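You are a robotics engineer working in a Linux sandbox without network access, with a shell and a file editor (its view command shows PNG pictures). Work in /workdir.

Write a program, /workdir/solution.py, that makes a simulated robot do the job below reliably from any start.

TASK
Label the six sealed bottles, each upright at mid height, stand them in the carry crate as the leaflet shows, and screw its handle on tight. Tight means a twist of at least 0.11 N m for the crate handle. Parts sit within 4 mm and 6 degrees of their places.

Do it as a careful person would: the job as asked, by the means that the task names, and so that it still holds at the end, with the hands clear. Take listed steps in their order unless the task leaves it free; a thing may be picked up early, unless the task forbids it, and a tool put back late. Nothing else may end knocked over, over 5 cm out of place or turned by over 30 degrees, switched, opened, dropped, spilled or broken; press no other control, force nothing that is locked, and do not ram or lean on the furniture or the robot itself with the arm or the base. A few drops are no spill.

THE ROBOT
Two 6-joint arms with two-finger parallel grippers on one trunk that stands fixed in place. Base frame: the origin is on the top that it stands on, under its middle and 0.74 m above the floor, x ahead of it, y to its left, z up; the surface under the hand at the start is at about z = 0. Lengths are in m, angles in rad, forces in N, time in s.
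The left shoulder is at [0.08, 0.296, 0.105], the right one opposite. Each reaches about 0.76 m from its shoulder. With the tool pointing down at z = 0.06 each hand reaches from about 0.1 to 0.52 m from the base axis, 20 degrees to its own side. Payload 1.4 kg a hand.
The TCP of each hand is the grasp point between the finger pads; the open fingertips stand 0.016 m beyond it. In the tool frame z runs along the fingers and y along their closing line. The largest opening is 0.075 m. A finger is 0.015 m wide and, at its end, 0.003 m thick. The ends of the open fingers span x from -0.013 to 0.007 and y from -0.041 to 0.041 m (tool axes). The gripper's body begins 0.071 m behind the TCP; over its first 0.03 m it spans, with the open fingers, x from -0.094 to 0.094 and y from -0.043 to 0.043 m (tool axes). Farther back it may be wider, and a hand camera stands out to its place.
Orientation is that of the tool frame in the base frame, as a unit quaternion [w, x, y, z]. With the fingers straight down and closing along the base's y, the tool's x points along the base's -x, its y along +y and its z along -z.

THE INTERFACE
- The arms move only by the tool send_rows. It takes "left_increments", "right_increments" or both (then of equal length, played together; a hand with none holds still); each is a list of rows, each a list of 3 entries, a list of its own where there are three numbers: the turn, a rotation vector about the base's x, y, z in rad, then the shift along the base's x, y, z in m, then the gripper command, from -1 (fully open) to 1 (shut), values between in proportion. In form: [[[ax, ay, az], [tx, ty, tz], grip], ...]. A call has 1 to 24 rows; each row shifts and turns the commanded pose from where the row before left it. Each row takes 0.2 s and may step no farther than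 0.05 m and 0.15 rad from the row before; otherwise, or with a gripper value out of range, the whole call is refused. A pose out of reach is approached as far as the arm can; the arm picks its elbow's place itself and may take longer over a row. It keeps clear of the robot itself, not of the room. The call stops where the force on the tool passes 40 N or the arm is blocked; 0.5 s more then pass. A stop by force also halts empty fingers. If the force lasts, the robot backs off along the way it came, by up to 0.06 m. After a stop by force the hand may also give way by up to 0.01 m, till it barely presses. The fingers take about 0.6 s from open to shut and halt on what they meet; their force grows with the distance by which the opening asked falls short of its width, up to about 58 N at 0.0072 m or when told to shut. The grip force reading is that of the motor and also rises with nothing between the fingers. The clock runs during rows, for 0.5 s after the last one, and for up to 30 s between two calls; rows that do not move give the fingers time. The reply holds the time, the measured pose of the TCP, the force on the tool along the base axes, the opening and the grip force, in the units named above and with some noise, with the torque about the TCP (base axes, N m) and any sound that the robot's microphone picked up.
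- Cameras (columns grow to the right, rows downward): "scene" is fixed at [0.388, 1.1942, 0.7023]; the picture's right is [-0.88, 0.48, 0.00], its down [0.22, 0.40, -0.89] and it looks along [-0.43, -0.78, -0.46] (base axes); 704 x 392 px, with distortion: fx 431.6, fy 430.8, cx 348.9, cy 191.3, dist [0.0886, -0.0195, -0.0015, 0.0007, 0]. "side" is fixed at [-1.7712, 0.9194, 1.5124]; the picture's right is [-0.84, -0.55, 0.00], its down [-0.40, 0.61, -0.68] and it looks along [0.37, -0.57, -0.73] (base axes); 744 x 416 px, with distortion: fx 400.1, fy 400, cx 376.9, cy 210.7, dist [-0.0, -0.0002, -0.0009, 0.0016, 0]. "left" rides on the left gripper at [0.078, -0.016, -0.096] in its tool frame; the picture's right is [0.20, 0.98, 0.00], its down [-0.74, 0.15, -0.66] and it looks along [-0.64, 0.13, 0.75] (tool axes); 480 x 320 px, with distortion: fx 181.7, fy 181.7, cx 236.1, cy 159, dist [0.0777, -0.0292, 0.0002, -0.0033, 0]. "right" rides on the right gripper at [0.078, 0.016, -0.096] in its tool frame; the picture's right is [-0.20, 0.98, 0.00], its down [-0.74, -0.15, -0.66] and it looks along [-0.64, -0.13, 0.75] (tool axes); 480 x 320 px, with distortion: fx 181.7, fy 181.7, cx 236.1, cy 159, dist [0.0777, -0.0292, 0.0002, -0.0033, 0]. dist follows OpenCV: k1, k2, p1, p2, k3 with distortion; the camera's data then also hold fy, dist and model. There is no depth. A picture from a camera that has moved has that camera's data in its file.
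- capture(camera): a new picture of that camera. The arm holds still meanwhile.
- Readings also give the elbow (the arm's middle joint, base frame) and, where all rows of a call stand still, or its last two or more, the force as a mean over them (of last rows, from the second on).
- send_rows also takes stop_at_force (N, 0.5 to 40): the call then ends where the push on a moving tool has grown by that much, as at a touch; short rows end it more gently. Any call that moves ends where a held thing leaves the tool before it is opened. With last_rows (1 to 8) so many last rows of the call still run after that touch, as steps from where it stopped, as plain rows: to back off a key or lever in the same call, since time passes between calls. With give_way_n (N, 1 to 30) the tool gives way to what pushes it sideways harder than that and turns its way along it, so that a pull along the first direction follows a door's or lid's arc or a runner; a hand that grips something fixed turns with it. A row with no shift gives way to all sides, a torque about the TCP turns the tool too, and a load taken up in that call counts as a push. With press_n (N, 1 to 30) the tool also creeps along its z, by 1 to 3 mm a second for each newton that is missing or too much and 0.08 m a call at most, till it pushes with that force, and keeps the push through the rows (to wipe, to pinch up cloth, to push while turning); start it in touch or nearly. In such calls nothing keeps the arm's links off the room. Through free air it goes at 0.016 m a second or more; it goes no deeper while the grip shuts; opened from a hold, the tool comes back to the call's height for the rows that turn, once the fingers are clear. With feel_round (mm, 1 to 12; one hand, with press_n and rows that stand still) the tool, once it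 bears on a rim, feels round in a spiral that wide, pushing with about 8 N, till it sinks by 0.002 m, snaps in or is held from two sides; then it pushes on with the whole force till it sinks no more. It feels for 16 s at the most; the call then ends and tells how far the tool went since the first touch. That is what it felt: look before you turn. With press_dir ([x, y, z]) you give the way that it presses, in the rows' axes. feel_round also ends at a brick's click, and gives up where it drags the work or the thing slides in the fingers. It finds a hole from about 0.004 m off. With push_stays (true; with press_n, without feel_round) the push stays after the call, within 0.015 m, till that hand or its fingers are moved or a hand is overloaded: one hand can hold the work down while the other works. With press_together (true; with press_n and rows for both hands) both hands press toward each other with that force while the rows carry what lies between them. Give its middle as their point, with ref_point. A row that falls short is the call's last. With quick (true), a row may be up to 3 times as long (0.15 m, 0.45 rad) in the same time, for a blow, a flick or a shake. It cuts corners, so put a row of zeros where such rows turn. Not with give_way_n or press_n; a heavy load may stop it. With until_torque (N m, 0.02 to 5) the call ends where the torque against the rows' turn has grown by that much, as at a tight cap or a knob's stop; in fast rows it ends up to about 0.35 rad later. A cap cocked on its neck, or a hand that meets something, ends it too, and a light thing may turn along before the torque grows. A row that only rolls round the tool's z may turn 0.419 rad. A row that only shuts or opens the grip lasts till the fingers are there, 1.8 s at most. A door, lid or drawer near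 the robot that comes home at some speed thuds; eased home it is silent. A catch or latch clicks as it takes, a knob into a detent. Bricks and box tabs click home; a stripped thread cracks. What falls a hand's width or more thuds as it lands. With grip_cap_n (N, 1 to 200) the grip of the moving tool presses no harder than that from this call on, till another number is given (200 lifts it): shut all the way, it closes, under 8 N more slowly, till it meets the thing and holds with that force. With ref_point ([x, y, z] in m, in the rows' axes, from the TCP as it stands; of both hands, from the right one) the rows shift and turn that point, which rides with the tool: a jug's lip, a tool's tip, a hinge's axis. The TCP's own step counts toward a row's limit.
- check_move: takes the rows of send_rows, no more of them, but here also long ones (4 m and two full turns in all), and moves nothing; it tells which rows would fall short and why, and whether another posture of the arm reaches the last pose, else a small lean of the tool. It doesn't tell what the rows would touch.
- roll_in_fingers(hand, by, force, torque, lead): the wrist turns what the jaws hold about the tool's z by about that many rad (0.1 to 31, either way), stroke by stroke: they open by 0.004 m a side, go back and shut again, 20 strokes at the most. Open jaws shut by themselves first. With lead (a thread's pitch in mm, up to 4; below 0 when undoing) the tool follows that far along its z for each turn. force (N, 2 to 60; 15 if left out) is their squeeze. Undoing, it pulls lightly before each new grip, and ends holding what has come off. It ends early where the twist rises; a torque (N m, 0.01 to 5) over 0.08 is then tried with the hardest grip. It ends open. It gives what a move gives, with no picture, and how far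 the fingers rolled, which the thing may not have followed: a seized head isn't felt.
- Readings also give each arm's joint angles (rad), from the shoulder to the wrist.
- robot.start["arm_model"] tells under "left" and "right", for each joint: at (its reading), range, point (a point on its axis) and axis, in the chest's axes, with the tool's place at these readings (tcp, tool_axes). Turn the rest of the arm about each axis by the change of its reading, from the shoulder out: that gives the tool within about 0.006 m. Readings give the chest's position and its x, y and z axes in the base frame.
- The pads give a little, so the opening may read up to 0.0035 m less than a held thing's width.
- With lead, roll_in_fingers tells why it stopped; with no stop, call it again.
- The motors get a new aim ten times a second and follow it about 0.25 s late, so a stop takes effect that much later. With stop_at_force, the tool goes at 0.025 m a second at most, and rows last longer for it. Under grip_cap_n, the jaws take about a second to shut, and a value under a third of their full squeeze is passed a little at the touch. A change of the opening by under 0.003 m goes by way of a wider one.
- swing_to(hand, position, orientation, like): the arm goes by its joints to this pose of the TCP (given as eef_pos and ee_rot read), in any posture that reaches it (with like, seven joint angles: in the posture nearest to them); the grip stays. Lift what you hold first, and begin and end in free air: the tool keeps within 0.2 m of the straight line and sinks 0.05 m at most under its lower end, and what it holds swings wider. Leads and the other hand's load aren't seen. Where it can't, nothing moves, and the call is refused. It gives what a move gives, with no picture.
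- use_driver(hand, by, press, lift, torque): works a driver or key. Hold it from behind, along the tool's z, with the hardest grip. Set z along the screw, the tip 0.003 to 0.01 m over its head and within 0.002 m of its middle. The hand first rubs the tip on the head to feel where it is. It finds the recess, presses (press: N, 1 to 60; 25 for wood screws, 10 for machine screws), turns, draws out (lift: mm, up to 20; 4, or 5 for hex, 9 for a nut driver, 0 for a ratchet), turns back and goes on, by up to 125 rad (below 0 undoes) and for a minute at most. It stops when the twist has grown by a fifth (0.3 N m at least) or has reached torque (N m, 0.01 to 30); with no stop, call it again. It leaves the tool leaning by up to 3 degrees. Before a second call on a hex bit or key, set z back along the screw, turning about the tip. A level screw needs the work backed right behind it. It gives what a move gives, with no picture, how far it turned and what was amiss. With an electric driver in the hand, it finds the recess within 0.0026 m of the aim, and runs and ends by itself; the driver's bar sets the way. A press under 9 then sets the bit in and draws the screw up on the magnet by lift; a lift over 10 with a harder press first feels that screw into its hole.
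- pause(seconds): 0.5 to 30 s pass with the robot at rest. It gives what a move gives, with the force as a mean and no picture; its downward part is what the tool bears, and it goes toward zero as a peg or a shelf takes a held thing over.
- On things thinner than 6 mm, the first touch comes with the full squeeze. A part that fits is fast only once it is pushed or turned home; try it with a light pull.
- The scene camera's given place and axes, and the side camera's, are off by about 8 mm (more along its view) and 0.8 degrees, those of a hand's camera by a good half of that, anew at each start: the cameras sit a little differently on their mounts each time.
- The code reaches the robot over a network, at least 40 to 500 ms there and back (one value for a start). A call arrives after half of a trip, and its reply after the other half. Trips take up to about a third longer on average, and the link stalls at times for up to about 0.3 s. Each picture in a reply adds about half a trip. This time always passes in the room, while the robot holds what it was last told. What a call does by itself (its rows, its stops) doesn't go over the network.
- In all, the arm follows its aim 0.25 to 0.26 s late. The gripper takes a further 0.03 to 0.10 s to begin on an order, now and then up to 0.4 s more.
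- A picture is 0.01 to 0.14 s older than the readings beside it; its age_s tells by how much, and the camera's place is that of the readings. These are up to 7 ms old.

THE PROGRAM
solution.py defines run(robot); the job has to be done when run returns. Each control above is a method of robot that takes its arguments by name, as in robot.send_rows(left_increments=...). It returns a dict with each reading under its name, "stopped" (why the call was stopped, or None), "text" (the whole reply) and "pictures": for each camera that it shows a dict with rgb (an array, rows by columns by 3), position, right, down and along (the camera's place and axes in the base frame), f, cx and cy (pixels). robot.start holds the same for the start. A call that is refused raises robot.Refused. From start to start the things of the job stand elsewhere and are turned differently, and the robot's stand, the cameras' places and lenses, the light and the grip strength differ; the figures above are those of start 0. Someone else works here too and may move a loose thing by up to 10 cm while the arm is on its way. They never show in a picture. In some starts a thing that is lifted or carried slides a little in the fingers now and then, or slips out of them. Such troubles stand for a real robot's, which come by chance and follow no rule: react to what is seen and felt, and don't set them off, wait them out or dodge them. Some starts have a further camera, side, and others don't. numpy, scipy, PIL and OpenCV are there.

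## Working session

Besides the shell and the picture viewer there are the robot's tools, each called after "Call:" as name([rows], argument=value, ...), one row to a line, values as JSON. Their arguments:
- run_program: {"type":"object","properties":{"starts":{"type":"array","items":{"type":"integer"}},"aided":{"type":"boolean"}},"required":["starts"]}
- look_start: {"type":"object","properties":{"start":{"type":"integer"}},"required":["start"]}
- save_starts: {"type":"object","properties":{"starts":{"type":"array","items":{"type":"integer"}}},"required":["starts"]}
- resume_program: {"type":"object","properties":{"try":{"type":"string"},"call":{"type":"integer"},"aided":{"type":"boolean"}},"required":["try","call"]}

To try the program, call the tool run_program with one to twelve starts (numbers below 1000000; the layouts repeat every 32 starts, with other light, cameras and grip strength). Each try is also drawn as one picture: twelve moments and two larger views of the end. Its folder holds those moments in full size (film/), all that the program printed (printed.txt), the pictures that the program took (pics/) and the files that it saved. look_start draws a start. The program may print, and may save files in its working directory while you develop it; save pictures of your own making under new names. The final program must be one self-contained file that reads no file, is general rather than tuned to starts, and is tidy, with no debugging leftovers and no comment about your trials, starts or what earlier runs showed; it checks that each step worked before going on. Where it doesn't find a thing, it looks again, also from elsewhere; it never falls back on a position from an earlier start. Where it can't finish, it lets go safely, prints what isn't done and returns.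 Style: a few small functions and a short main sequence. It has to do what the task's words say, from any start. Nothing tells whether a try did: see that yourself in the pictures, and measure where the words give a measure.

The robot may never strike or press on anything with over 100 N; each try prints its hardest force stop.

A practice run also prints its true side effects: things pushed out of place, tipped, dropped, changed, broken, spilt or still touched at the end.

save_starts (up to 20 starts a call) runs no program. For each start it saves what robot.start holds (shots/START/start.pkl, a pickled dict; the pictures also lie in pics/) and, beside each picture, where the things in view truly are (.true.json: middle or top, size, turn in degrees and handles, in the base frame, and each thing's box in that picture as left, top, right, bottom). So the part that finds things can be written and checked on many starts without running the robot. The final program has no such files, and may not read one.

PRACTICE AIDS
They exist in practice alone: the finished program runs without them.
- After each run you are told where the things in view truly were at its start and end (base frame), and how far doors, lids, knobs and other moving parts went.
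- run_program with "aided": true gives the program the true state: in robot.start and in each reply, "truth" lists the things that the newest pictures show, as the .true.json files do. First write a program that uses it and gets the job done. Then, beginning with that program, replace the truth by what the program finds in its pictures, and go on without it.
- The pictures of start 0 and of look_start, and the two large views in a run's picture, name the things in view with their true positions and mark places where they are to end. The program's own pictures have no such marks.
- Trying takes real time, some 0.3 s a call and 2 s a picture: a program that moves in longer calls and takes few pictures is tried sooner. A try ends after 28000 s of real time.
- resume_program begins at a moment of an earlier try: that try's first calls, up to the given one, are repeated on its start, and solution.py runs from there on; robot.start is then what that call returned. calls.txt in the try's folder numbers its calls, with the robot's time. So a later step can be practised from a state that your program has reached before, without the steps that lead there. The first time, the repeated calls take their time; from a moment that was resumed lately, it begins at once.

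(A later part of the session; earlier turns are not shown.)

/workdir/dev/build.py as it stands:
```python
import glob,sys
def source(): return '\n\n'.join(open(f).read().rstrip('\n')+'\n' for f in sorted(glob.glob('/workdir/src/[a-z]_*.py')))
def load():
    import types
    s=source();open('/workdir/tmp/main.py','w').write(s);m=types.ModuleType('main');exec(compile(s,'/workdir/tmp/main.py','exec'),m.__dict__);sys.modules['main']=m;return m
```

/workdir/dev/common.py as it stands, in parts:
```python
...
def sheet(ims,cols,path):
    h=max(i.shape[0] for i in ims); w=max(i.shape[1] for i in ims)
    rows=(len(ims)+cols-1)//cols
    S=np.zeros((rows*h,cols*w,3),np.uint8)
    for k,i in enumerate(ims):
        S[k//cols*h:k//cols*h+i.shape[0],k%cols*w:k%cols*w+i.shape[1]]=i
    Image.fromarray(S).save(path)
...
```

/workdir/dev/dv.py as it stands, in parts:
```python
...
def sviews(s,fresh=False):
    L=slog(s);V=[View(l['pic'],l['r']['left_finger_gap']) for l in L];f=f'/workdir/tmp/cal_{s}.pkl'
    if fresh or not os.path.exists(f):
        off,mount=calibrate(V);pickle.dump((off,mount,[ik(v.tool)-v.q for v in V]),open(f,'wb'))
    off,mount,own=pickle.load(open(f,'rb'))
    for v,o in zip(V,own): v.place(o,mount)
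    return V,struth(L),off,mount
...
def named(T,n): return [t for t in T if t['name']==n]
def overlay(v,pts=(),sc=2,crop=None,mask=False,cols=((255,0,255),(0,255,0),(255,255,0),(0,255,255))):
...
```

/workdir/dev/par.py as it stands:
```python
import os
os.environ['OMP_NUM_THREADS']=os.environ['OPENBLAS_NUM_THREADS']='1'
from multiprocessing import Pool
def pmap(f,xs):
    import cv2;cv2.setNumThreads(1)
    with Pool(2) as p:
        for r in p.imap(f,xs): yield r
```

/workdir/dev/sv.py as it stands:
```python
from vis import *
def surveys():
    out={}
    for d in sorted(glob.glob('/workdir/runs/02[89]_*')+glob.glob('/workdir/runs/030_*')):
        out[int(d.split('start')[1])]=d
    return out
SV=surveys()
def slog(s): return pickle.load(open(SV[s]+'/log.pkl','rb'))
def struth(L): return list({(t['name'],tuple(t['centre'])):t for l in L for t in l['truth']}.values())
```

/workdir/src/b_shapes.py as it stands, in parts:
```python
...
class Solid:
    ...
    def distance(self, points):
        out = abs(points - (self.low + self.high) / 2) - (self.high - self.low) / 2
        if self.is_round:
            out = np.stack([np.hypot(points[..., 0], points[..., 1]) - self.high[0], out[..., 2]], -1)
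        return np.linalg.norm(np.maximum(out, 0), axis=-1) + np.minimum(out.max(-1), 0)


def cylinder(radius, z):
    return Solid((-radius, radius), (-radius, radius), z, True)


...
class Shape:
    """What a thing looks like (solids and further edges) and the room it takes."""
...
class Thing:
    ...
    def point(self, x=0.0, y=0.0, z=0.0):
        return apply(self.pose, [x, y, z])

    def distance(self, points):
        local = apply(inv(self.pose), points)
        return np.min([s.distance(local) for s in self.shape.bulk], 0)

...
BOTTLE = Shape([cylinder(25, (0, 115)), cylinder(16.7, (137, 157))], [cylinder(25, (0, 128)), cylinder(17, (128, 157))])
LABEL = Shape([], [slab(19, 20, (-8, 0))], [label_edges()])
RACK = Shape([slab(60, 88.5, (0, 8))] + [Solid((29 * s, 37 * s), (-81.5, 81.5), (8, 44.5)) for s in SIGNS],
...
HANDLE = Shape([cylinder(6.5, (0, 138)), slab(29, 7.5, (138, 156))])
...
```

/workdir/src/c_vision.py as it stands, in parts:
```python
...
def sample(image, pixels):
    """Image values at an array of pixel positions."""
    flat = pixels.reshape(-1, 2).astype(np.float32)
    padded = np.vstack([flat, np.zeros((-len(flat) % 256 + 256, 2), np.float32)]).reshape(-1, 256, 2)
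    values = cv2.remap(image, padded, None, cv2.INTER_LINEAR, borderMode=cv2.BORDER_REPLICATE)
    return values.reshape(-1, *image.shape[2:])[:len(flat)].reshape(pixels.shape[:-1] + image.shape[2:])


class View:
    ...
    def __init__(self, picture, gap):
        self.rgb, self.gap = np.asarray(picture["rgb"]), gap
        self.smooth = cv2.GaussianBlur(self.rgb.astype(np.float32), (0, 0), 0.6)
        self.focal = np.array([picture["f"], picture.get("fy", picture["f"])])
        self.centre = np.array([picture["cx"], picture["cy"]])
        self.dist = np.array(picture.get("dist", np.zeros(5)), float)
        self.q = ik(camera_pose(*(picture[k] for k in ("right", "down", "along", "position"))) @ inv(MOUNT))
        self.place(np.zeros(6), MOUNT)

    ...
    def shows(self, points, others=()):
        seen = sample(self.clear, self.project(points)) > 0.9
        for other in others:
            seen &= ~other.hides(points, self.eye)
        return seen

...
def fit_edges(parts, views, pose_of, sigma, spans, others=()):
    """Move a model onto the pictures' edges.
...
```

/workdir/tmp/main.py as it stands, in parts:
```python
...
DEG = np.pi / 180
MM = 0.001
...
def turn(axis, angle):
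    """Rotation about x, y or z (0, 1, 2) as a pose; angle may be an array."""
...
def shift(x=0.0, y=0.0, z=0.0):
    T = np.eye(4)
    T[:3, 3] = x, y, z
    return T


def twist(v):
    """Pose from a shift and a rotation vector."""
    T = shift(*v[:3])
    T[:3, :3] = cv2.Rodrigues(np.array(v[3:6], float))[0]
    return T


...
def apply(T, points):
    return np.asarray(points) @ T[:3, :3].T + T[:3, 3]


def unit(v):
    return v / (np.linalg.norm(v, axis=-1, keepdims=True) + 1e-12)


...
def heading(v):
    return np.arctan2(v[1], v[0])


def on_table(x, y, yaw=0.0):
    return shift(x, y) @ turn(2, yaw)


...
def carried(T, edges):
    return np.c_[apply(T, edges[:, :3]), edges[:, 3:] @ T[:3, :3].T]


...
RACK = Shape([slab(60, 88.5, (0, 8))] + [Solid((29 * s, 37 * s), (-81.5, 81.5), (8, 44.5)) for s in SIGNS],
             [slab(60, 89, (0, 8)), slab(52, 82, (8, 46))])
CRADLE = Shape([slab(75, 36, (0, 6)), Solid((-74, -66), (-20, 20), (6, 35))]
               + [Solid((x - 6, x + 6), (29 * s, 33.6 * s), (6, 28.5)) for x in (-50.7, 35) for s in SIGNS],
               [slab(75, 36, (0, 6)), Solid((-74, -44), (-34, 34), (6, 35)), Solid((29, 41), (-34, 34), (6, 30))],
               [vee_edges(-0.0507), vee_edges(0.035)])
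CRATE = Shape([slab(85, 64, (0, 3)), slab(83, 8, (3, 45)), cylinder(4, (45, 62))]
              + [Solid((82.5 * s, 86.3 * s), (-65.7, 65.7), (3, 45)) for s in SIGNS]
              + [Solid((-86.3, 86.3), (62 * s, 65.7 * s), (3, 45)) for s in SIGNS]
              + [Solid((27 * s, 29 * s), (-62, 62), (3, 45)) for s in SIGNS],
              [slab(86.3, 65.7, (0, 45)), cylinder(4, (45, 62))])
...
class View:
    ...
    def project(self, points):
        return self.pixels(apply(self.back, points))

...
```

```bash
cd /workdir/src; cat > d_search.py <<'E'
# ------------------------------------------------------------------ search

HUES = ("white", "dark", "wood", "red", "amber", "green", "table")
CELL = 0.0025
CORNER = np.array([-0.2, -0.4])
GRID = CORNER + CELL * np.stack(np.meshgrid(np.arange(384), np.arange(544)), -1)


def hues(view):
    """Per pixel, which of the HUES it has."""
    h, s, v = np.moveaxis(cv2.cvtColor(view.smooth, cv2.COLOR_RGB2HSV), -1, 0)
    return np.stack([(s < 0.13) & (v > 115), (v < 62) & (s < 0.45), (abs(h - 29) < 11) & (abs(s - 0.4) < 0.2) & (v > 70),
                     (abs(h - 184) > 166) & (s > 0.42) & (v > 70), (abs(h - 41) < 21) & (s > 0.42) & (v > 50),
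                     (abs(h - 120) < 35) & (s > 0.28) & (v > 35), (abs(h - 208) < 20) & (s > 0.14) & (v > 60)],
                    -1).astype(np.float32)


class Overhead:
    """What the views agree on in level planes, as maps seen from above."""

    def __init__(self, views):
        self.views, self.hues, self.levels = views, [hues(v) for v in views], {}

    def level(self, z):
        """Mean over the views of each hue, and of the edges as doubled angles."""
        if z not in self.levels:
            total, count = 0, 0.7
            points = np.dstack([GRID, np.full(GRID.shape[:2], z)])[::4, ::4] + [1.5 * CELL, 1.5 * CELL, 0]
            for view, hue in zip(self.views, self.hues):
                at = cv2.resize(view.project(points).astype(np.float32), None, fx=4, fy=4)
                flat = cv2.remap(view.smooth, at, None, cv2.INTER_LINEAR)
                slope = cv2.Sobel(flat, -1, 1, 0) + 1j * cv2.Sobel(flat, -1, 0, 1)
                edge = (slope ** 2).mean(2)
                edge /= abs(edge) + 2500
                seen = cv2.remap(view.clear, at, None, cv2.INTER_LINEAR) > 0.9
                colours = [cv2.remap(hue[..., k], at, None, cv2.INTER_LINEAR) for k in range(len(HUES))]
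                total, count = total + seen * np.array(colours + [edge.real, edge.imag]), count + seen
            self.levels[z] = dict(zip(HUES + ("cos", "sin"), (total / count).astype(np.float32)))
        return self.levels[z]

    def spread(self, layer, points, weights):
        """Map of the weighted mean of a layer over points that are placed at each cell."""
        cells = (points[:, :2] / CELL).round().astype(int)
        half = abs(cells).max() + 1
        kernel = np.zeros((2 * half + 1,) * 2, np.float32)
        np.add.at(kernel, (cells[:, 1] + half, cells[:, 0] + half), weights / len(points))
        return cv2.filter2D(layer, -1, kernel, borderType=cv2.BORDER_CONSTANT)

    def hue(self, name, z, x=(0, 0), y=(0, 0), yaw=0.0):
        """Map of how much of a rectangle (spans in mm) has a hue."""
        points = np.array([[u, v, 0] for u in np.arange(x[0], x[1] + 1, 4) for v in np.arange(y[0], y[1] + 1, 4)])
        return self.spread(self.level(z)[name], apply(turn(2, yaw), points * MM), np.ones(len(points)))

    def outline(self, edges, z, yaw):
        """Map of how well a model's level edges near the height z fit."""
        edges = carried(turn(2, yaw), edges[(abs(edges[:, 2] - z) < 0.0075) & (abs(edges[:, 5]) < 0.7)])
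        doubled = -unit(edges[:, 3:5]).dot([1, 1j]) ** 2
        level = self.level(z)
        return sum(self.spread(cv2.GaussianBlur(level[k], (0, 0), 0.8), edges, w)
                   for k, w in (("cos", doubled.real), ("sin", doubled.imag)))


def peaks(score_at, yaws, count, apart):
    """The best (score, pose) of a score map over all yaws, no two of them close together."""
    maps = np.array([score_at(yaw) for yaw in yaws])
    best, found = maps.max(0), []
    for _ in range(count):
        i, j = np.unravel_index(best.argmax(), best.shape)
        found.append((best[i, j], on_table(*GRID[i, j], yaws[maps[:, i, j].argmax()])))
        best[np.linalg.norm(GRID - GRID[i, j], axis=2) < apart] = -1
    return found


ABOVE = np.array([0, 1e-6, 5.0])
HALF_TURN, FULL_TURN = np.arange(0, 180, 4) * DEG, np.arange(0, 360, 5) * DEG


def crate_guesses(top):
    edges = CRATE.edges(ABOVE)
    return peaks(lambda yaw: top.outline(edges, 0.045, yaw)
                 * (0.2 + top.hue("white", 0.03, (-80, 80), (-60, 60), yaw)), HALF_TURN, 3, 0.02)


def rack_guesses(top):
    edges = RACK.edges(ABOVE)
    edges = edges[(abs(edges[:, 0]) > 0.055) | (abs(edges[:, 1]) > 0.085)]
    return peaks(lambda yaw: top.outline(edges, 0.006, yaw)
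                 * (top.hue("dark", 0.006, (-56, 56), (-84, 84), yaw) + 0.1)
                 * (1 - top.hue("table", 0.006, (-56, 56), (-84, 84), yaw)) ** 2, HALF_TURN, 3, 0.02)


def cradle_guesses(top):
    edges = CRADLE.edges(ABOVE)
    return peaks(lambda yaw: (top.outline(edges, 0.006, yaw) + top.outline(edges, 0.03, yaw))
                 * top.hue("wood", 0.006, (-70, 70), (-32, 32), yaw), FULL_TURN, 3, 0.02)


def handle_guesses(top):
    shaft = top.hue("red", 0.06) * top.hue("red", 0.09) * (top.hue("wood", 0.03, (-8, 8), (-8, 8)) + 0.2)
    return peaks(lambda yaw: (shaft * top.hue("red", 0.155, (-26, 26), (-4, 4), yaw)) ** (1 / 3), HALF_TURN[::2], 3, 0.02)


def standing_guesses(top, colour):
    body = sum(top.hue(colour, z, (-10, 10), (-10, 10)) for z in (0.03, 0.06, 0.09)) / 3
    return peaks(lambda _: np.sqrt(np.maximum(body * top.hue("dark", 0.148, (-10, 10), (-10, 10)), 0)), [0.0], 6, 0.04)


def lying_guesses(top, colour):
    return peaks(lambda yaw: np.sqrt(np.maximum(top.hue(colour, 0.03, (10, 106), (-16, 16), yaw)
                                                * top.hue("dark", 0.03, (138, 154), (-10, 10), yaw), 0)),
                 FULL_TURN, 4, 0.03)
E
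cd ../dev; cat > evaldet.py <<'E'
from par import *
from dv import *
import sys
def err(P,t,dy,sym):
    d=np.hypot(*(P[:2,3]-t['centre'][:2]));a=((heading(P[:3,0])/DEG-t['yaw']-dy+sym/2)%sym-sym/2);return d,a
def one(s):
    V,T,off,mount=sviews(s);t0=time.time();top=Overhead(V);o=f'{s}'
    lb=named(T,'sticky label');rk=dict(centre=np.mean([t['centre'] for t in lb],0),yaw=lb[0]['yaw'])
    for nm,f,t,sym in[('C',crate_guesses,named(T,'carry crate'),180),('R',rack_guesses,[rk],180),('D',cradle_guesses,named(T,'bottle cradle'),360),('H',handle_guesses,named(T,'crate handle'),180)]:
        G=f(top);o+=f' |{nm} %.2f/%.2f'%(G[0][0]*(1 if nm=='H' else 10),G[1][0]/G[0][0])
        if t: d,a=err(G[0][1],t[0],0,sym);o+=' %.0f %.0f'%(d*1000,a)+('!!' if d>.02 or abs(a)>15 else '')
    B=named(T,'sealed bottle');st=[t for t in B if t['tilt']<5];G=standing_guesses(top,'amber')+standing_guesses(top,'green');G.sort(key=lambda g:-g[0])
    d=[min(err(P,t,0,1)[0] for t in st) for _,P in G];o+=' |B%d/%d '%(len(st),len(B))+''.join('+' if x<.02 else '-' for x in d[:8])+' %.2f %.2f'%(G[len(st)-1][0],G[len(st)][0])
    G=lying_guesses(top,'amber')+lying_guesses(top,'green');G.sort(key=lambda g:-g[0])
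    o+=' |L '+' '.join('%.2f%s'%(g,'+' if any(np.hypot(*(apply(P,[.0785,0,0])[:2]-t['centre'][:2]))<.02 for t in B if t['tilt']>5) else '') for g,P in G[:3])
    return o+' %.0fs'%(time.time()-t0)
for l in pmap(one,[int(a) for a in sys.argv[1:]] or [s for s in SV if s not in(38,40,41)]): print(l)
E
time python evaldet.py
```

```text
32 |C 3.30/0.61 8 0 |R 1.14/0.65 12 -3 |D 3.32/0.67 |H nan/nan 327 59!! |B6/6 ++++++-- 0.60 0.47 |L 0.61 0.60 0.60 25s
34 |C 3.51/0.50 1 0 |R 0.74/0.90 1 -1 |D 3.36/0.45 3 0 |H nan/nan 348 63!! |B6/6 ++++++-- 0.73 0.61 |L 0.76 0.76 0.74 24s
35 |C 3.20/0.56 3 1 |R 0.93/0.64 2 -2 |D 2.78/0.57 5 0 |H nan/nan 359 -57!! |B6/6 +++++-+- 0.64 0.63 |L 0.72 0.71 0.70 32s
36 |C 2.46/0.52 1 1 |R 1.20/0.64 6 -2 |D 3.71/0.59 5 0 |H nan/nan 387 88!! |B6/6 ++++++-- 0.73 0.61 |L 0.66 0.62 0.61 32s
37 |C 3.20/0.55 1 1 |R 1.43/0.56 2 1 |D 3.53/0.59 1 0 |H nan/nan 330 -76!! |B6/6 ++++++-- 0.61 0.50 |L 0.68 0.67 0.66 37s
39 |C 2.86/0.64 3 -3 |R 1.26/0.52 6 0 |D 3.20/0.54 5 0 |H nan/nan 443 -74!! |B6/6 ++++++-- 0.57 0.43 |L 0.63 0.63 0.63 36s
42 |C 2.60/0.64 1 2 |R 1.59/0.57 7 -2 |D 2.93/0.56 4 0 |H nan/nan 370 -66!! |B6/6 +++-+++- 0.73 0.56 |L 0.70 0.68 0.64 40s
43 |C 3.68/0.54 4 2 |R 0.84/0.74 6 -2 |D 5.53/0.50 3 0 |H nan/nan 312 -66!! |B6/6 ++++-+-- 0.64 0.42 |L 0.81 0.81 0.80 40s
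45 |C 3.37/0.59 7 1 |R 1.60/0.59 9 -1 |D 3.77/0.57 2 0 |H nan/nan 310 -80!! |B6/6 ++++++-- 0.54 0.41 |L 0.69 0.69 0.69 38s
46 |C 2.46/0.48 3 1 |R 0.74/0.70 3 -2 |D 1.42/0.52 3 0 |H nan/nan 320 64!! |B6/6 ++-++++- 0.70 0.66 |L 0.73 0.73 0.73 37s
47 |C 3.15/0.58 1 2 |R 1.15/0.59 6 2 |D 4.12/0.58 3 0 |H nan/nan 398 -84!! |B6/6 ++++++-- 0.70 0.45 |L 0.82 0.80 0.77 36s
48 |C 3.14/0.58 1 0 |R 0.68/0.85 3 1 |D 2.91/0.62 4 0 |H nan/nan 379 -78!! |B6/6 ++++++-- 0.62 0.50 |L 0.69 0.67 0.66 36s
49 |C 3.97/0.54 1 1 |R 1.25/0.55 3 -1 |D 3.98/0.66 3 0 |H nan/nan 335 55!! |B6/6 ++++++-- 0.65 0.49 |L 0.79 0.78 0.78 36s
50 |C 2.98/0.60 5 1 |R 1.36/0.52 4 0 |D 3.45/0.55 6 0 |H nan/nan 378 76!! |B6/6 ++++++-- 0.66 0.51 |L 0.82 0.82 0.82 35s
51 |C 2.93/0.66 2 -2 |R 0.53/0.92 395 39!! |D 3.24/0.58 6 0 |H nan/nan 397 -79!! |B5/6 +++++--- 0.65 0.51 |L 0.67 0.66 0.66 33s
52 |C 3.15/0.62 3 -1 |R 1.12/0.52 8 1 |D 1.10/0.84 4 0 |H nan/nan 356 -31!! |B6/6 ++++++-- 0.60 0.51 |L 0.73 0.73 0.73 32s
53 |C 3.28/0.53 4 2 |R 1.49/0.58 8 0 |D 4.27/0.57 5 0 |H nan/nan 341 -29!! |B6/6 ++++++-- 0.71 0.44 |L 0.68 0.64 0.63 32s
54 |C 3.26/0.63 9 -1 |R 0.62/0.76 4 1 |D 4.42/0.51 6 0 |H nan/nan 358 60!! |B6/6 ++++-+-- 0.81 0.45 |L 0.79 0.79 0.78 32s
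55 |C 2.99/0.55 9 1 |R 0.79/0.81 10 -1 |D 2.77/0.55 |H nan/nan 238 -50!! |B6/6 ++++++-- 0.61 0.43 |L 0.65 0.64 0.64 31s
56 |C 3.34/0.59 9 -2 |R 1.12/0.60 9 1 |D 4.23/0.51 10 0 |H nan/nan 326 -61!! |B6/6 ++++++-- 0.63 0.48 |L 0.79 0.78 0.77 31s
57 |C 3.06/0.50 2 3 |R 1.22/0.57 2 1 |D 1.54/0.66 3 0 |H nan/nan 304 71!! |B6/6 ++++++-- 0.67 0.49 |L 0.80 0.79 0.78 29s
58 |C 3.11/0.53 5 0 |R 1.00/0.59 8 2 |D 1.74/0.71 5 0 |H nan/nan 355 82!! |B6/6 ++++++-- 0.63 0.48 |L 0.79 0.78 0.77 29s
59 |C 3.30/0.51 3 1 |R 1.41/0.57 3 2 |D 3.86/0.60 6 0 |H nan/nan 397 -14!! |B6/6 ++++++-- 0.70 0.48 |L 0.79 0.79 0.77 25s
60 |C 3.61/0.57 5 1 |R 0.79/0.62 10 -1 |D 3.42/0.60 8 0 |H nan/nan 375 -76!! |B6/6 ++++++-- 0.62 0.46 |L 0.69 0.68 0.68 25s
61 |C 3.69/0.53 4 1 |R 0.60/0.73 3 0 |D 2.66/0.61 3 0 |H nan/nan 340 8!! |B6/6 ++++++-- 0.63 0.42 |L 0.61 0.61 0.61 24s
62 |C 3.65/0.53 1 -1 |R 0.63/0.83 8 -1 |D 3.46/0.63 6 0 |H nan/nan 430 4!! |B5/6 +++++--- 0.63 0.46 |L 0.75+ 0.66+ 0.65 24s
63 |C 3.70/0.58 11 0 |R 0.49/0.89 348 -35!! |D 4.09/0.61 13 0 |H nan/nan 341 -1!! |B4/6 ++++---- 0.49 0.48 |L 0.72 0.72+ 0.72 34s
70 |C 3.56/0.52 8 1 |R 1.34/0.59 11 1 |D 2.44/0.61 10 0 |H nan/nan 355 -50!! |B6/6 ++++++-- 0.61 0.48 |L 0.67 0.66 0.66 35s
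72 |C 2.83/0.51 5 0 |R 1.43/0.64 4 2 |D 3.46/0.49 2 0 |H nan/nan 334 -82!! |B5/6 +++++--- 0.56 0.40 |L 0.67 0.66 0.64 26s
76 |C 2.79/0.47 4 -2 |R 1.35/0.50 11 -3 |D 2.76/0.65 3 0 |H nan/nan 417 86!! |B6/6 ++++++-- 0.50 0.46 |L 0.67 0.66 0.66 26s/workdir/tmp/main.py:595: RuntimeWarning: invalid value encountered in power
  return peaks(lambda yaw: (shaft * top.hue("red", 0.155, (-26, 26), (-4, 4), yaw)) ** (1 / 3), HALF_TURN[::2], 3, 0.02)
/workdir/tmp/main.py:595: RuntimeWarning: invalid value encountered in power
  return peaks(lambda yaw: (shaft * top.hue("red", 0.155, (-26, 26), (-4, 4), yaw)) ** (1 / 3), HALF_TURN[::2], 3, 0.02)

real	7m59.705s
user	15m9.639s
sys	0m11.726s
```

```bash
cd /workdir/src; cat > d_search.py <<'E'
# ------------------------------------------------------------------ search

HUES = ("white", "dark", "wood", "red", "amber", "green", "table")
CELL = 0.004
GRID = np.array([-0.2, -0.4]) + CELL * np.stack(np.meshgrid(np.arange(240), np.arange(340)), -1)
ABOVE = np.array([0, 1e-6, 5.0])
HALF_TURN, FULL_TURN = np.arange(0, 180, 5) * DEG, np.arange(0, 360, 6) * DEG


def hue_maps(image):
    """Per pixel, whether it has each of the HUES."""
    h, s, v = np.moveaxis(cv2.cvtColor(image, cv2.COLOR_RGB2HSV), -1, 0)
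    maps = [(s < 0.13) & (v > 115),
            (v < 62) & (s < 0.45),
            (abs(h - 29) < 11) & (abs(s - 0.4) < 0.2) & (v > 70),
            (abs(h - 184) > 166) & (s > 0.42) & (v > 70),
            (abs(h - 41) < 21) & (s > 0.42) & (v > 50),
            (abs(h - 120) < 35) & (s > 0.28) & (v > 35),
            (abs(h - 208) < 20) & (s > 0.14) & (v > 75)]
    return {name: m.astype(np.float32) for name, m in zip(HUES, maps)}


def share(views, hue, points, others=()):
    """How much of what the views show of some points has a hue."""
    seen = np.concatenate([sample(v.hues[hue], v.project(points))[v.shows(points, others)] for v in views])
    return seen.sum() / (len(seen) + 0.3 * len(points))


def patch(x, y, z=0.0):
    """Points that fill a level rectangle given by its spans in mm."""
    return MM * np.array([[u, v, z] for u in np.arange(x[0], x[1] + 1, 4) for v in np.arange(y[0], y[1] + 1, 4)])


class Overhead:
    """What the views agree on in level planes, as maps seen from above."""

    def __init__(self, views):
        self.views, self.levels = views, {}

    def level(self, z):
        """Mean over the views of each hue, and of the edges as doubled angles."""
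        if z not in self.levels:
            total, count = 0, 0.7
            points = np.dstack([GRID + CELL / 2, np.full(GRID.shape[:2], z)])[::2, ::2]
            for view in self.views:
                at = cv2.resize(view.project(points).astype(np.float32), None, fx=2, fy=2)
                flat, clear, *colours = (cv2.remap(image, at, None, cv2.INTER_LINEAR)
                                         for image in (view.smooth, view.clear, *view.hues.values()))
                edge = ((cv2.Sobel(flat, -1, 1, 0) + 1j * cv2.Sobel(flat, -1, 0, 1)) ** 2).mean(2)
                edge /= abs(edge) + 4000
                total, count = total + (clear > 0.9) * np.array(colours + [edge.real, edge.imag]), count + (clear > 0.9)
            self.levels[z] = dict(zip(HUES + ("cos", "sin"), (total / count).astype(np.float32)))
        return self.levels[z]

    def spread(self, layer, z, points, weights=1.0):
        """Map of the weighted mean of a layer over points that are placed at each cell."""
        cells = (points[:, :2] / CELL).round().astype(int)
        half = abs(cells).max() + 1
        kernel = np.zeros((2 * half + 1,) * 2, np.float32)
        np.add.at(kernel, (cells[:, 1] + half, cells[:, 0] + half), weights / len(points))
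        return cv2.filter2D(self.level(z)[layer], -1, kernel, borderType=cv2.BORDER_CONSTANT)

    def hue(self, name, z, x=(0, 0), y=(0, 0), yaw=0.0):
        """Map of how much of a rectangle has a hue."""
        return np.clip(self.spread(name, z, apply(turn(2, yaw), patch(x, y))), 0, 1)

    def filled(self, name, z, *rectangle):
        """The same, but the bare table showing there counts heavily against it."""
        return self.hue(name, z, *rectangle) * (1 - self.hue("table", z, *rectangle)) ** 3

    def outline(self, edges, z, yaw):
        """Map of how well a model's level edges near the height z fit."""
        edges = carried(turn(2, yaw), edges[(abs(edges[:, 2] - z) < 0.0075) & (abs(edges[:, 5]) < 0.7)])
        doubled = -unit(edges[:, 3:5]).dot([1, 1j]) ** 2
        return np.maximum(self.spread("cos", z, edges, doubled.real) + self.spread("sin", z, edges, doubled.imag), 0)


def peaks(score_at, yaws, count, near=None):
    """The best (score, pose) of a score map over all yaws, no two of them close together."""
    maps = np.array([score_at(yaw) for yaw in yaws])
    best, found = maps.max(0), []
    if near is not None:
        best *= np.linalg.norm(GRID - near[:2], axis=2) < 0.16
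    for _ in range(count):
        i, j = np.unravel_index(best.argmax(), best.shape)
        found.append((best[i, j], on_table(*GRID[i, j], yaws[maps[:, i, j].argmax()])))
        best[np.linalg.norm(GRID - GRID[i, j], axis=2) < 0.035] = -1
    return found


def crate_guesses(top, near=None):
    edges = CRATE.edges(ABOVE)
    return peaks(lambda yaw: top.outline(edges, 0.045, yaw) * (0.2 + top.hue("white", 0.03, (-80, 80), (-60, 60), yaw)),
                 HALF_TURN, 2, near)


def rack_guesses(top, near=None):
    edges = RACK.edges(ABOVE)
    edges = edges[(abs(edges[:, 0]) > 0.055) | (abs(edges[:, 1]) > 0.085)]
    return peaks(lambda yaw: top.outline(edges, 0.006, yaw)
                 * (0.1 + top.filled("dark", 0.006, (-56, 56), (-84, 84), yaw))
                 * np.prod([0.2 + top.hue("white", 0.045, x, (-72, 72), yaw) for x in ((-45, -21), (21, 45))], 0),
                 HALF_TURN, 3, near)


def cradle_guesses(top, near=None):
    edges = CRADLE.edges(ABOVE)
    return peaks(lambda yaw: (top.outline(edges, 0.006, yaw) + top.outline(edges, 0.03, yaw))
                 * top.hue("wood", 0.006, (-70, 70), (-32, 32), yaw), FULL_TURN, 2, near)


def handle_guesses(top, near=None):
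    shaft = top.hue("red", 0.06) * top.hue("red", 0.09) * (0.2 + top.hue("wood", 0.03, (-8, 8), (-8, 8)))
    return peaks(lambda yaw: shaft * top.hue("red", 0.152, (-26, 26), (-4, 4), yaw), HALF_TURN, 2, near)


def standing_guesses(top, colour):
    body = sum(top.filled(colour, z, (-8, 8), (-8, 8)) for z in (0.03, 0.06, 0.09)) / 3
    return peaks(lambda _: body * top.filled("dark", 0.152, (-8, 8), (-8, 8)), [0.0], 5)


def lying_guesses(top, colour):
    return peaks(lambda yaw: top.filled(colour, 0.03, (10, 106), (-16, 16), yaw)
                 * top.filled("dark", 0.03, (138, 154), (-8, 8), yaw), FULL_TURN, 4)


def nudged(pose):
    """Poses near one: shifted along the base's axes and turned about the thing's own."""
    return lambda x: shift(*x[:3]) @ pose @ twist(np.r_[0, 0, 0, x[3:]])


FLAT = np.array([0.02, 0.02, 0.002, 0.006, 0.006, 0.1])


def settle_on(views, shape, pose, others=(), sigma=FLAT, spans=(6, 4, 3, 2, 1.5)):
    """Fit a shape near a pose. Gives the pose and the share of its edges that are there."""
    pose, hits = fit_edges([(shape, np.eye(4))], views, nudged(pose), sigma, spans, others)
    return pose, hits.sum() / (len(hits) + 20)


def find_bottles(top, colour):
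    """Up to three bottles of a colour, standing or lying."""
    def judged(pose, sigma):
        pose = settle_on(top.views, BOTTLE, pose, sigma=sigma)[0]
        cap = settle_on(top.views, CAP, pose, sigma=sigma * 0.1, spans=(2,))[1]
        body = np.array([apply(pose, [0, 0, z]) for z in np.arange(0.015, 0.11, 0.01)])
        dark = share(top.views, "dark", apply(pose, patch((-8, 8), (-8, 8), 149)))
        bare = share(top.views, "table", body)
        return cap * dark * share(top.views, colour, body) * (1 - bare) ** 3, Thing(BOTTLE, pose, colour)

    def choose(options):
        for score, bottle in sorted(options, key=lambda o: -o[0]):
            axis = np.array([bottle.point(z=z) for z in np.arange(0.02, 0.15, 0.02)])
            if score > 0.05 and len(found) < 3 and all(b.distance(axis).min() > 0.012 for b in found):
                found.append(bottle)

    found = []
    options = [judged(pose, FLAT) for _, pose in standing_guesses(top, colour)]
    options += [judged(pose @ shift(z=0.03) @ turn(1, np.pi / 2), np.array([0.02, 0.02, 0.01, 0.1, 0.01, 0.001]))
                for _, pose in lying_guesses(top, colour)]
    choose(options)
    return found, options
E
python - <<'E'
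s=open('c_vision.py').read()
s=s.replace("        self.focal = ","        self.hues = hue_maps(self.smooth)\n        self.focal = ")
open('c_vision.py','w').write(s)
s=open('b_shapes.py').read()
s=s.replace("LABEL = Shape","CAP = Shape([cylinder(16.7, (137, 157))])\nLABEL = Shape")
open('b_shapes.py','w').write(s)
E
cd ../dev; cat > evaldet.py <<'E'
from par import *
from dv import *
import sys
def err(P,t,dy,sym):
    d=np.hypot(*(P[:2,3]-t['centre'][:2]));a=((heading(P[:3,0])/DEG-t['yaw']-dy+sym/2)%sym-sym/2);return d,a
def one(s):
    V,T,off,mount=sviews(s);t0=time.time();top=Overhead(V);o=f'{s}'
    lb=named(T,'sticky label');rk=dict(centre=np.mean([t['centre'] for t in lb],0),yaw=lb[0]['yaw'])
    for nm,f,t,sym,sh in[('C',crate_guesses,named(T,'carry crate'),180,CRATE),('R',rack_guesses,[rk],180,RACK),('D',cradle_guesses,named(T,'bottle cradle'),360,CRADLE),('H',handle_guesses,named(T,'crate handle'),180,HANDLE)]:
        G=f(top);F=[settle_on(V,sh,P@shift(z=.01*(nm=='H'))) for g,P in G[:2]];o+=f'|{nm} %.1f %.0f/%.0f'%(G[1][0]/G[0][0],F[0][1]*100,F[1][1]*100)
        if t: d,a=err(F[0][0],t[0],0,sym);o+=' %.0f'%(d*1000)+('!!' if d>.02 or abs(a)>6 else '')
    t1=time.time();B=named(T,'sealed bottle');G=find_bottles(top,'amber')[1]+find_bottles(top,'green')[1];G.sort(key=lambda g:-g[0])
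    ok=lambda b:any(np.linalg.norm(b.point(z=.0785)-t['centre'])<.02 for t in B)
    o+='|'+' '.join('%.0f%s%s'%(g*100,'+' if ok(b) else '-','L' if b.pose[2,2]<.5 else '') for g,b in G[3:9])
    return o+' %.0f+%.0fs'%(t1-t0,time.time()-t1)
for l in pmap(one,[int(a) for a in sys.argv[1:]] or [s for s in SV if s not in(38,40,41)]): print(l)
E
time python evaldet.py
```

```text
32|C 0.6 54/40 8|R 0.3 44/33 10|D 0.5 48/26|H 0.0 48/43 10|28+ 21+ 11-L 7+ 7-L 7-L 15+8s
34|C 0.5 59/39 2|R 0.5 44/27 1|D 0.5 59/30 2|H 0.0 42/33 1|42+ 39+ 34+ 16+ 15-L 15-L 15+8s
35|C 0.6 58/41 6|R 0.4 36/27 5|D 0.6 42/24 5|H 0.0 43/32 7|35+ 33+ 19-L 19-L 15-L 13- 14+9s
36|C 0.6 55/39 2|R 0.2 31/21 4|D 0.5 54/21 5|H 0.0 48/27 2|34+ 32+ 31+ 12-L 10- 10+ 14+9s
37|C 0.6 46/34 0|R 0.4 35/26 2|D 0.5 33/20 1|H 0.0 42/26 4|22+ 13+ 10-L 9-L 9- 8-L 15+10s
39|C 0.7 42/34 5|R 0.3 33/21 8|D 0.5 42/22 7|H 0.0 50/30 2|26+ 13- 12+ 11-L 11+ 11-L 15+10s
42|C 0.7 52/37 1|R 0.2 39/32 6|D 0.7 42/24 4|H 0.0 44/28 5|45+ 28+ 24+ 16- 10- 10-L 15+8s
43|C 0.5 56/33 3|R 0.4 25/30 7|D 0.4 46/20 4|H 0.0 39/18 3!!|16-L 14-L 14+ 11+ 8-L 7-L 15+8s
45|C 0.6 56/39 5|R 0.3 40/31 8|D 0.5 39/22 3|H 0.0 46/33 8!!|14+ 9-L 7-L 7-L 6-L 6- 11+10s
46|C 0.5 47/26 2|R 0.5 19/19 4|D 0.6 47/20 1|H 0.0 36/20 4|23+ 20+ 20+ 11-L 11-L 10- 12+10s
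47|C 0.5 49/37 2|R 0.3 26/21 8|D 0.5 44/21 2|H 0.0 46/21 5|23+ 20+ 14+ 12-L 12-L 11-L 12+9s
48|C 0.5 53/39 0|R 0.5 45/26 4|D 0.5 44/23 2|H 0.0 39/25 4!!|25+ 19+ 15-L 14-L 11-L 10-L 13+9s
49|C 0.5 50/38 1|R 0.3 43/28 1|D 0.5 46/21 0|H 0.0 55/30 3|25+ 18-L 16+ 16-L 15+ 13-L 13+9s
50|C 0.6 37/28 4|R 0.2 27/22 3|D 0.5 38/20 5|H 0.0 32/10 3!!|24+ 21-L 16-L 13+ 11+ 10-L 15+9s
51|C 0.7 54/38 4|R 0.9 41/22 4|D 0.5 53/21 4|H 0.0 48/30 4!!|16+ 12-L 11-L 9-L 7+ 5-L 15+9s
52|C 0.6 49/33 2|R 0.3 32/26 4|D 0.8 38/20 3|H 0.0 42/12 2|19-L 19+ 17+ 13-L 13-L 9- 16+8s
53|C 0.5 53/38 4|R 0.3 34/27 10|D 0.4 42/18 4|H 0.0 44/30 11|43+ 35+ 20+ 9-L 9-L 7-L 13+9s
54|C 0.6 45/34 5|R 0.6 44/26 5|D 0.6 43/27 4|H 0.0 49/14 6|31+ 30+ 27+ 17-L 15-L 14-L 12+8s
55|C 0.5 43/34 9|R 0.4 34/28 10|D 0.7 41/18|H 0.1 38/38 11!!|8- 7+ 6+ 6+ 6-L 5-L 12+7s
56|C 0.6 39/33 10|R 0.4 38/22 9|D 0.5 44/21 11|H 0.0 39/34 7|23+ 17-L 17+ 15-L 14+ 14-L 12+7s
57|C 0.5 52/34 3|R 0.3 32/20 4|D 0.6 40/23 1|H 0.0 40/27 5|30+ 20-L 17+ 14-L 12-L 12-L 11+7s
58|C 0.5 40/31 3|R 0.3 26/21 8|D 0.7 35/23 4|H 0.0 41/14 11|32+ 24+ 16-L 14-L 13-L 11-L 11+8s
59|C 0.5 57/35 3|R 0.3 40/35 4|D 0.4 49/17 5|H 0.0 52/25 1|36+ 32+ 12-L 12-L 10-L 8-L 12+8s
60|C 0.6 49/29 5|R 0.4 30/20 11|D 0.6 42/21 9|H 0.0 48/28 6|21+ 10-L 9- 9-L 9-L 9+ 13+8s
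61|C 0.5 51/34 4|R 0.6 48/27 4|D 0.7 46/23 3|H 0.0 47/30 6|15+ 13+ 11-L 9-L 9-L 7-L 11+7s
62|C 0.5 44/32 3|R 0.6 35/21 7|D 0.6 44/21 6|H 0.1 48/36 5|26+ 14+ 13-L 7+ 7-L 6+ 11+7s
63|C 0.5 44/32 10|R 1.0 18/19 352!!|D 0.5 44/20 12|H 0.1 33/22 17!!|12-L 10-L 8+ 7-L 6-L 4- 11+7s
70|C 0.5 49/35 12|R 0.3 33/28 14|D 0.5 41/20 12|H 0.0 46/25 11!!|18+ 17+ 14-L 14-L 12-L 9-L 11+7s
72|C 0.5 58/34 5|R 0.2 37/26 7|D 0.4 50/23 4|H 0.0 50/33 5|13+ 13- 11-L 10-L 8+L 8+ 11+7s
76|C 0.5 53/36 5|R 0.2 38/27 9|D 0.4 48/22 5|H 0.0 46/27 8!!|33+ 13-L 13-L 8-L 7- 6-L 12+6s
real	5m21.991s
user	10m32.287s
sys	0m1.210s
```

```bash
cd /workdir/dev; cat > t2.py <<'E'
from dv import *
import sys
s=int(sys.argv[1]);V,T,off,mount=sviews(s);ims=[]
pal=dict(white=(255,255,255),dark=(0,0,0),wood=(150,100,50),red=(255,0,0),amber=(255,200,0),green=(0,220,0),table=(80,130,255))
for k in [int(a) for a in sys.argv[2].split(',')]:
    v=V[k];ims.append(txt(overlay(v,[],.85),k));im=np.full_like(v.rgb,128)
    for n,c in pal.items(): im[v.hues[n]>0]=c
    im[v.clear<.5]=(90,0,90);ims.append(cv2.resize(im[::-1,::-1],None,fx=.85,fy=.85,interpolation=3))
sheet(ims,4,'../tmp/v.png');print([t['centre'] for t in named(T,'sealed bottle')])
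E
python t2.py 55 0,1,3,4,5,6,7,11
```

```text
[[0.089, 0.111, 0.079], [0.183, 0.194, 0.079], [0.368, 0.169, 0.079], [0.27, 0.2, 0.079], [0.281, 0.354, 0.079], [0.409, 0.251, 0.079]]
```

View /workdir/tmp/v.png

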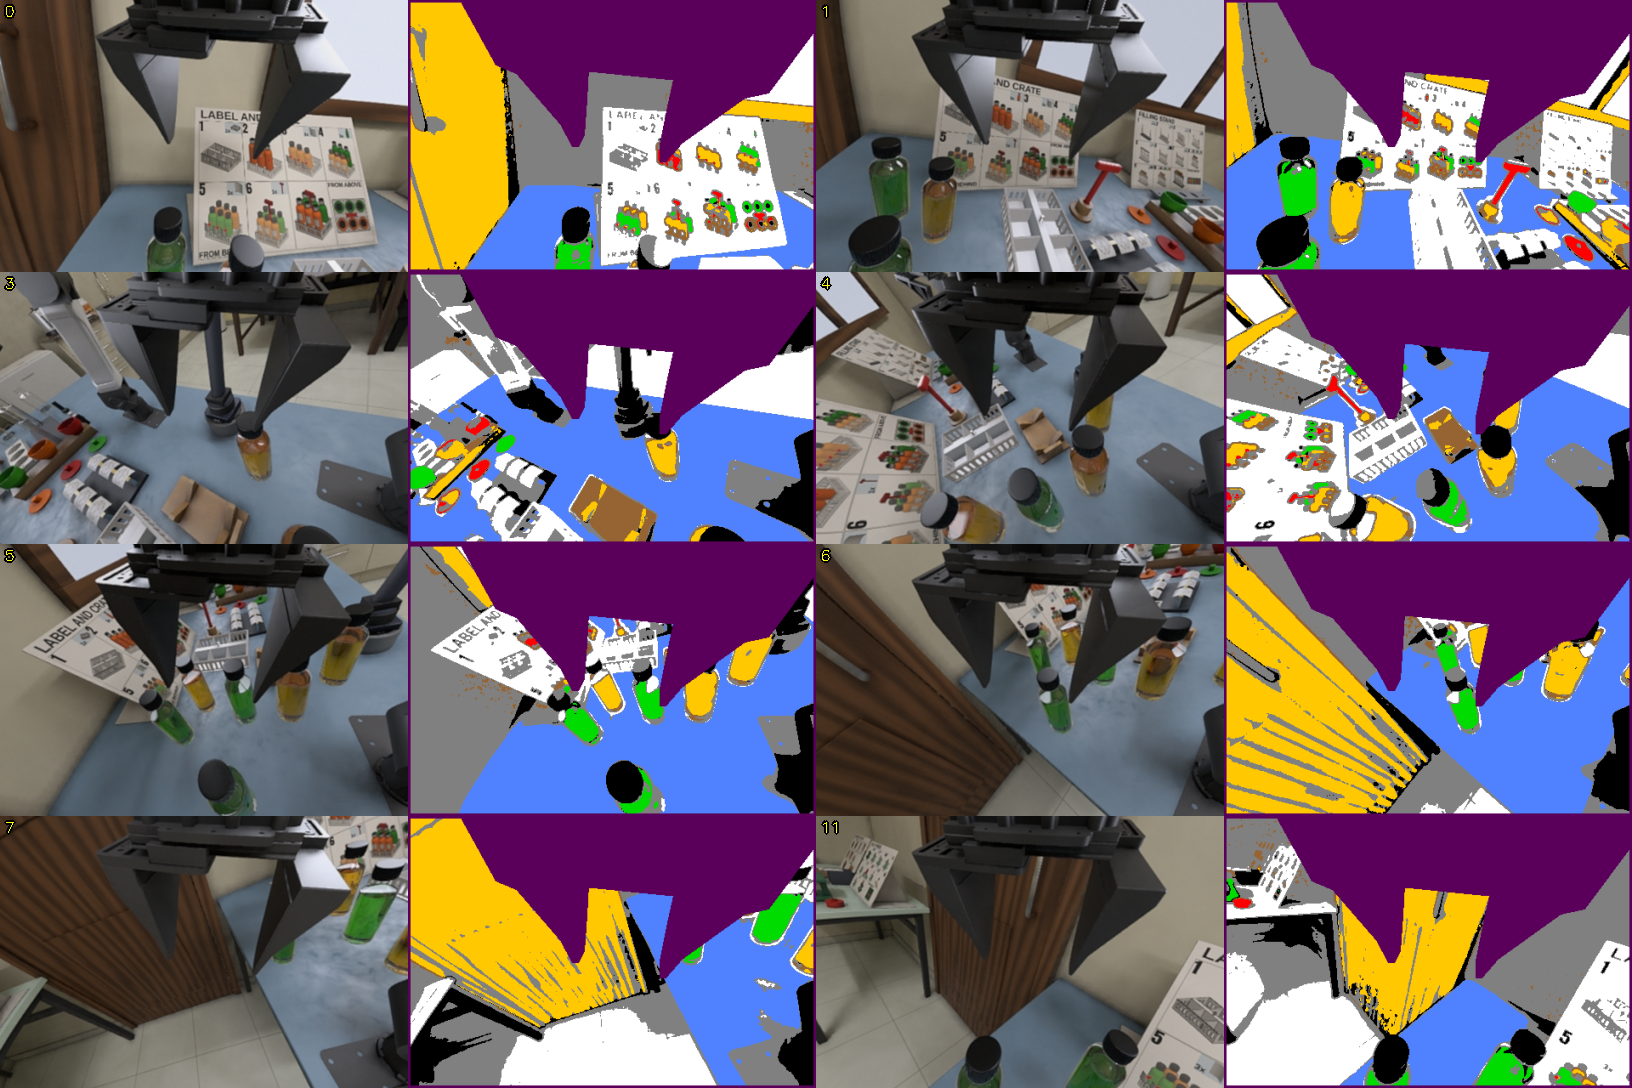

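```bash
cd /workdir/src; python - <<'E'
s=open('d_search.py').read()
s=s.replace("(abs(h - 41) < 21) & (s > 0.42) & (v > 50)","(abs(h - 47) < 17) & (s > 0.42) & (v > 55)")
a=s.index('def standing_guesses');b=s.index('def nudged')
s=s[:a]+'''def standing_guesses(top, colour):
    body = sum(top.filled(colour, z, (-8, 8), (-8, 8)) for z in (0.03, 0.06, 0.09)) / 3
    return peaks(top, lambda _: body * top.filled("dark", 0.152, (-8, 8), (-8, 8)), [0.0], 6)


def lying_guesses(top, colour):
    found = peaks(top, lambda yaw: top.filled(colour, 0.03, (-68, 28), (-16, 16), yaw)
                  * top.filled("dark", 0.03, (60, 76), (-8, 8), yaw), FULL_TURN, 6)
    return [pose @ shift(-0.0785, 0, 0.028) @ turn(1, np.pi / 2) for pose in found]


'''+s[b:]
s=s.replace("peaks(lambda","peaks(top, lambda")
a=s.index('def peaks');b=s.index('def crate_guesses')
s=s[:a]+'''def peaks(top, score_at, yaws, count, near=None):
    """The best poses of a score map over all yaws: on the table, and no two close together."""
    maps = np.array([score_at(yaw) for yaw in yaws])
    best, found = maps.max(0) * np.minimum(top.hue("table", 0.006, (-100, 100), (-100, 100)), 0.15), []
    if near is not None:
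        best *= np.linalg.norm(GRID - near[:2], axis=2) < 0.16
    for _ in range(count):
        i, j = np.unravel_index(best.argmax(), best.shape)
        found.append(on_table(*GRID[i, j], yaws[maps[:, i, j].argmax()]))
        best[np.linalg.norm(GRID - GRID[i, j], axis=2) < 0.035] = -1
    return found


'''+s[b:]
a=s.index('def find_bottles')
s=s[:a]+'''def bottle_evidence(views, bottle, known):
    """How well a bottle accounts for colours that the known bottles do not, from -1 to 1."""
    def tally(heights, radius, hue):
        total, count = 0.0, 1.0
        for view in views:
            axis = bottle.point(z=0.0785) + np.outer(np.array(heights) - 0.0785, bottle.pose[:3, 2])
            aside = radius * unit(np.cross(bottle.pose[:3, 2], bottle.place - view.eye))
            points = np.vstack([axis - aside, axis, axis + aside])
            free = view.shows(points) & view.shows(view.eye + 5 * (points - view.eye), known)
            has = {name: sample(view.hues[name], view.project(points))[free].sum() / len(points) for name in HUES}
            total += 1.5 * has[hue] - 0.5 * free.mean() - 2 * has["table"]
            count += free.mean()
        return total / count
    return 0.6 * tally(np.arange(0.015, 0.105, 0.01), 0.014, bottle.colour) + 0.4 * tally([0.145, 0.152], 0.009, "dark")


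def find_bottles(top):
    """Up to three bottles of each colour, standing or lying."""
    options, found = [], []
    for colour in ("amber", "green"):
        options += [Thing(BOTTLE, pose, colour) for pose in standing_guesses(top, colour) + lying_guesses(top, colour)]
    while options:
        scores = [bottle_evidence(top.views, b, found) for b in options]
        best = options[np.argmax(scores)]
        best.score = max(scores)
        found.append(best)
        options = [b for b in options if best.distance(np.array([b.point(z=z) for z in np.arange(0.02, 0.15, 0.01)])).min() > 0.01]
    return found
'''
s=s.replace('''* (0.1 + top.filled("dark", 0.006, (-56, 56), (-84, 84), yaw))
                 * np.prod([0.2 + top.hue("white", 0.045, x, (-72, 72), yaw) for x in ((-45, -21), (21, 45))], 0),''','''* (0.05 + top.hue("dark", 0.006, (-56, 56), (-84, 84), yaw))
                 * (1 - top.hue("table", 0.006, (-56, 56), (-84, 84), yaw))
                 * np.prod([0.1 + top.hue("white", 0.045, x, (-72, 72), yaw) for x in ((-45, -21), (21, 45))], 0),''')
open('d_search.py','w').write(s)
E
cd ../dev; cat > evaldet.py <<'E'
from par import *
from dv import *
import sys
def err(P,t,dy,sym):
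    d=np.hypot(*(P[:2,3]-t['centre'][:2]));a=((heading(P[:3,0])/DEG-t['yaw']-dy+sym/2)%sym-sym/2);return d,a
def one(s):
    V,T,off,mount=sviews(s);t0=time.time();top=Overhead(V);o=f'{s}'
    lb=named(T,'sticky label');rk=dict(centre=np.mean([t['centre'] for t in lb],0),yaw=lb[0]['yaw'])
    for nm,f,t,sym,sh in[('R',rack_guesses,[rk],180,RACK),('H',handle_guesses,named(T,'crate handle'),180,HANDLE)]:
        G=f(top);d,a=err(G[0],t[0],0,sym);o+=' %s %.0f %.0f'%(nm,d*1000,a)+('!!' if d>.02 or abs(a)>15 else '')
    t1=time.time();B=named(T,'sealed bottle');G=find_bottles(top)
    ok=lambda b:any(np.linalg.norm(b.point(z=.0785)-t['centre'])<.02 for t in B)
    o+='|'+' '.join('%.0f%s%s'%(b.score*100,'+' if ok(b) else '-','L' if b.pose[2,2]<.5 else '') for b in G[2:8])
    return o+' %.0f+%.0fs'%(t1-t0,time.time()-t1)
for l in pmap(one,[int(a) for a in sys.argv[1:]] or [s for s in SV if s not in(38,40,41)]): print(l)
E
time python evaldet.py
```

```text
32 R 11 -2 H 15 -1|65+ 48-L 39+ 35+ 14-L -3-L 3+14s
34 R 2 2 H 6 -2|75+ 70+ 61+ 59- 26+ 21- 3+14s
35 R 4 2 H 1 0|74+ 71+ 71+ 45+ 1-L -10- 4+16s
36 R 8 -2 H 7 10|72+ 69+ 68+ 61+ 43-L 0-L 4+19s
37 R 4 0 H 11 -1|65+ 60+ 38+ 34+ 19-L -1-L 4+20s
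39 R 9 1 H 9 1|67+ 65+ 58+ 30-L 15+ -5- 4+22s
42 R 7 0 H 3 -4|66+ 66+ 76+ 61-L 27-L 3-L 5+18s
43 R 8 -1 H 11 12|69- 67+ 60+ 36+ 10-L 0-L 5+17s
45 R 7 1 H 14 5|69+ 45+ 42- 35+ 20-L 16-L 5+20s
46 R 3 1 H 4 -1|67-L 56+ 57+ 57+ 10- -4- 5+13s
47 R 6 -1 H 4 -2|68+ 58+ 41+ 40+ 37-L 0- 4+21s
48 R 3 2 H 7 17!!|67+ 70+ 43+ 42+ 27-L 20-L 5+22s
49 R 4 2 H 14 7|71+ 69+ 63+ 48+ 7-L 5-L 6+30s
50 R 6 -1 H 9 6|59+ 72+ 49+ 42+ 25-L 0- 6+20s
51 R 4 -2 H 10 16!!|60+ 60+ 49+ 41+L 23-L -15-L 5+20s
52 R 8 1 H 4 11|75+ 73+ 70+ 43-L 37+ 10- 6+21s
53 R 9 0 H 5 1|74+ 72+ 61+ 45+ 23-L 3-L 5+22s
54 R 7 2 H 11 -1|74- 72+ 70+ 60+ 1+ 0-L 5+19s
55 R 11 0 H 11 13|53+ 52+ 48+ 35+ 21-L -6-L 5+18s
56 R 8 -1 H 8 -6|65+ 64+ 60+ 42+ 5-L -5- 5+19s
57 R 4 2 H 5 6|72+ 75+ 55+ 50+ -0-L -27- 5+18s
58 R 7 1 H 5 4|56+ 55+ 65+ 45+ 37-L -5-L 5+19s
59 R 4 0 H 9 7|77+ 63+ 57+ 42+ 17-L 3-L 5+23s
60 R 11 -2 H 6 4|55+ 43+ 33+ 33+ -5-L -6- 5+18s
61 R 5 0 H 12 6|70+ 65+ 35+ 28+ -2-L -9-L 5+16s
62 R 7 0 H 8 2|71+L 69+ 44+ 41+ -7-L -16- 4+13s
63 R 15 -2 H 21 21!!|73+L 49+ 42-L 8+ 6-L 0- 4+11s
70 R 9 -1 H 9 20!!|65+ 61+ 40+ 35+ 12-L -8- 4+12s
72 R 3 2 H 6 8|69+ 55+L 37-L 31-L 28+ 34+ 4+13s
76 R 9 -2 H 15 16!!|71+ 76+ 40-L 36+ 34+ -15- 4+12s
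real	5m44.552s
user	10m55.535s
sys	0m3.521s
```

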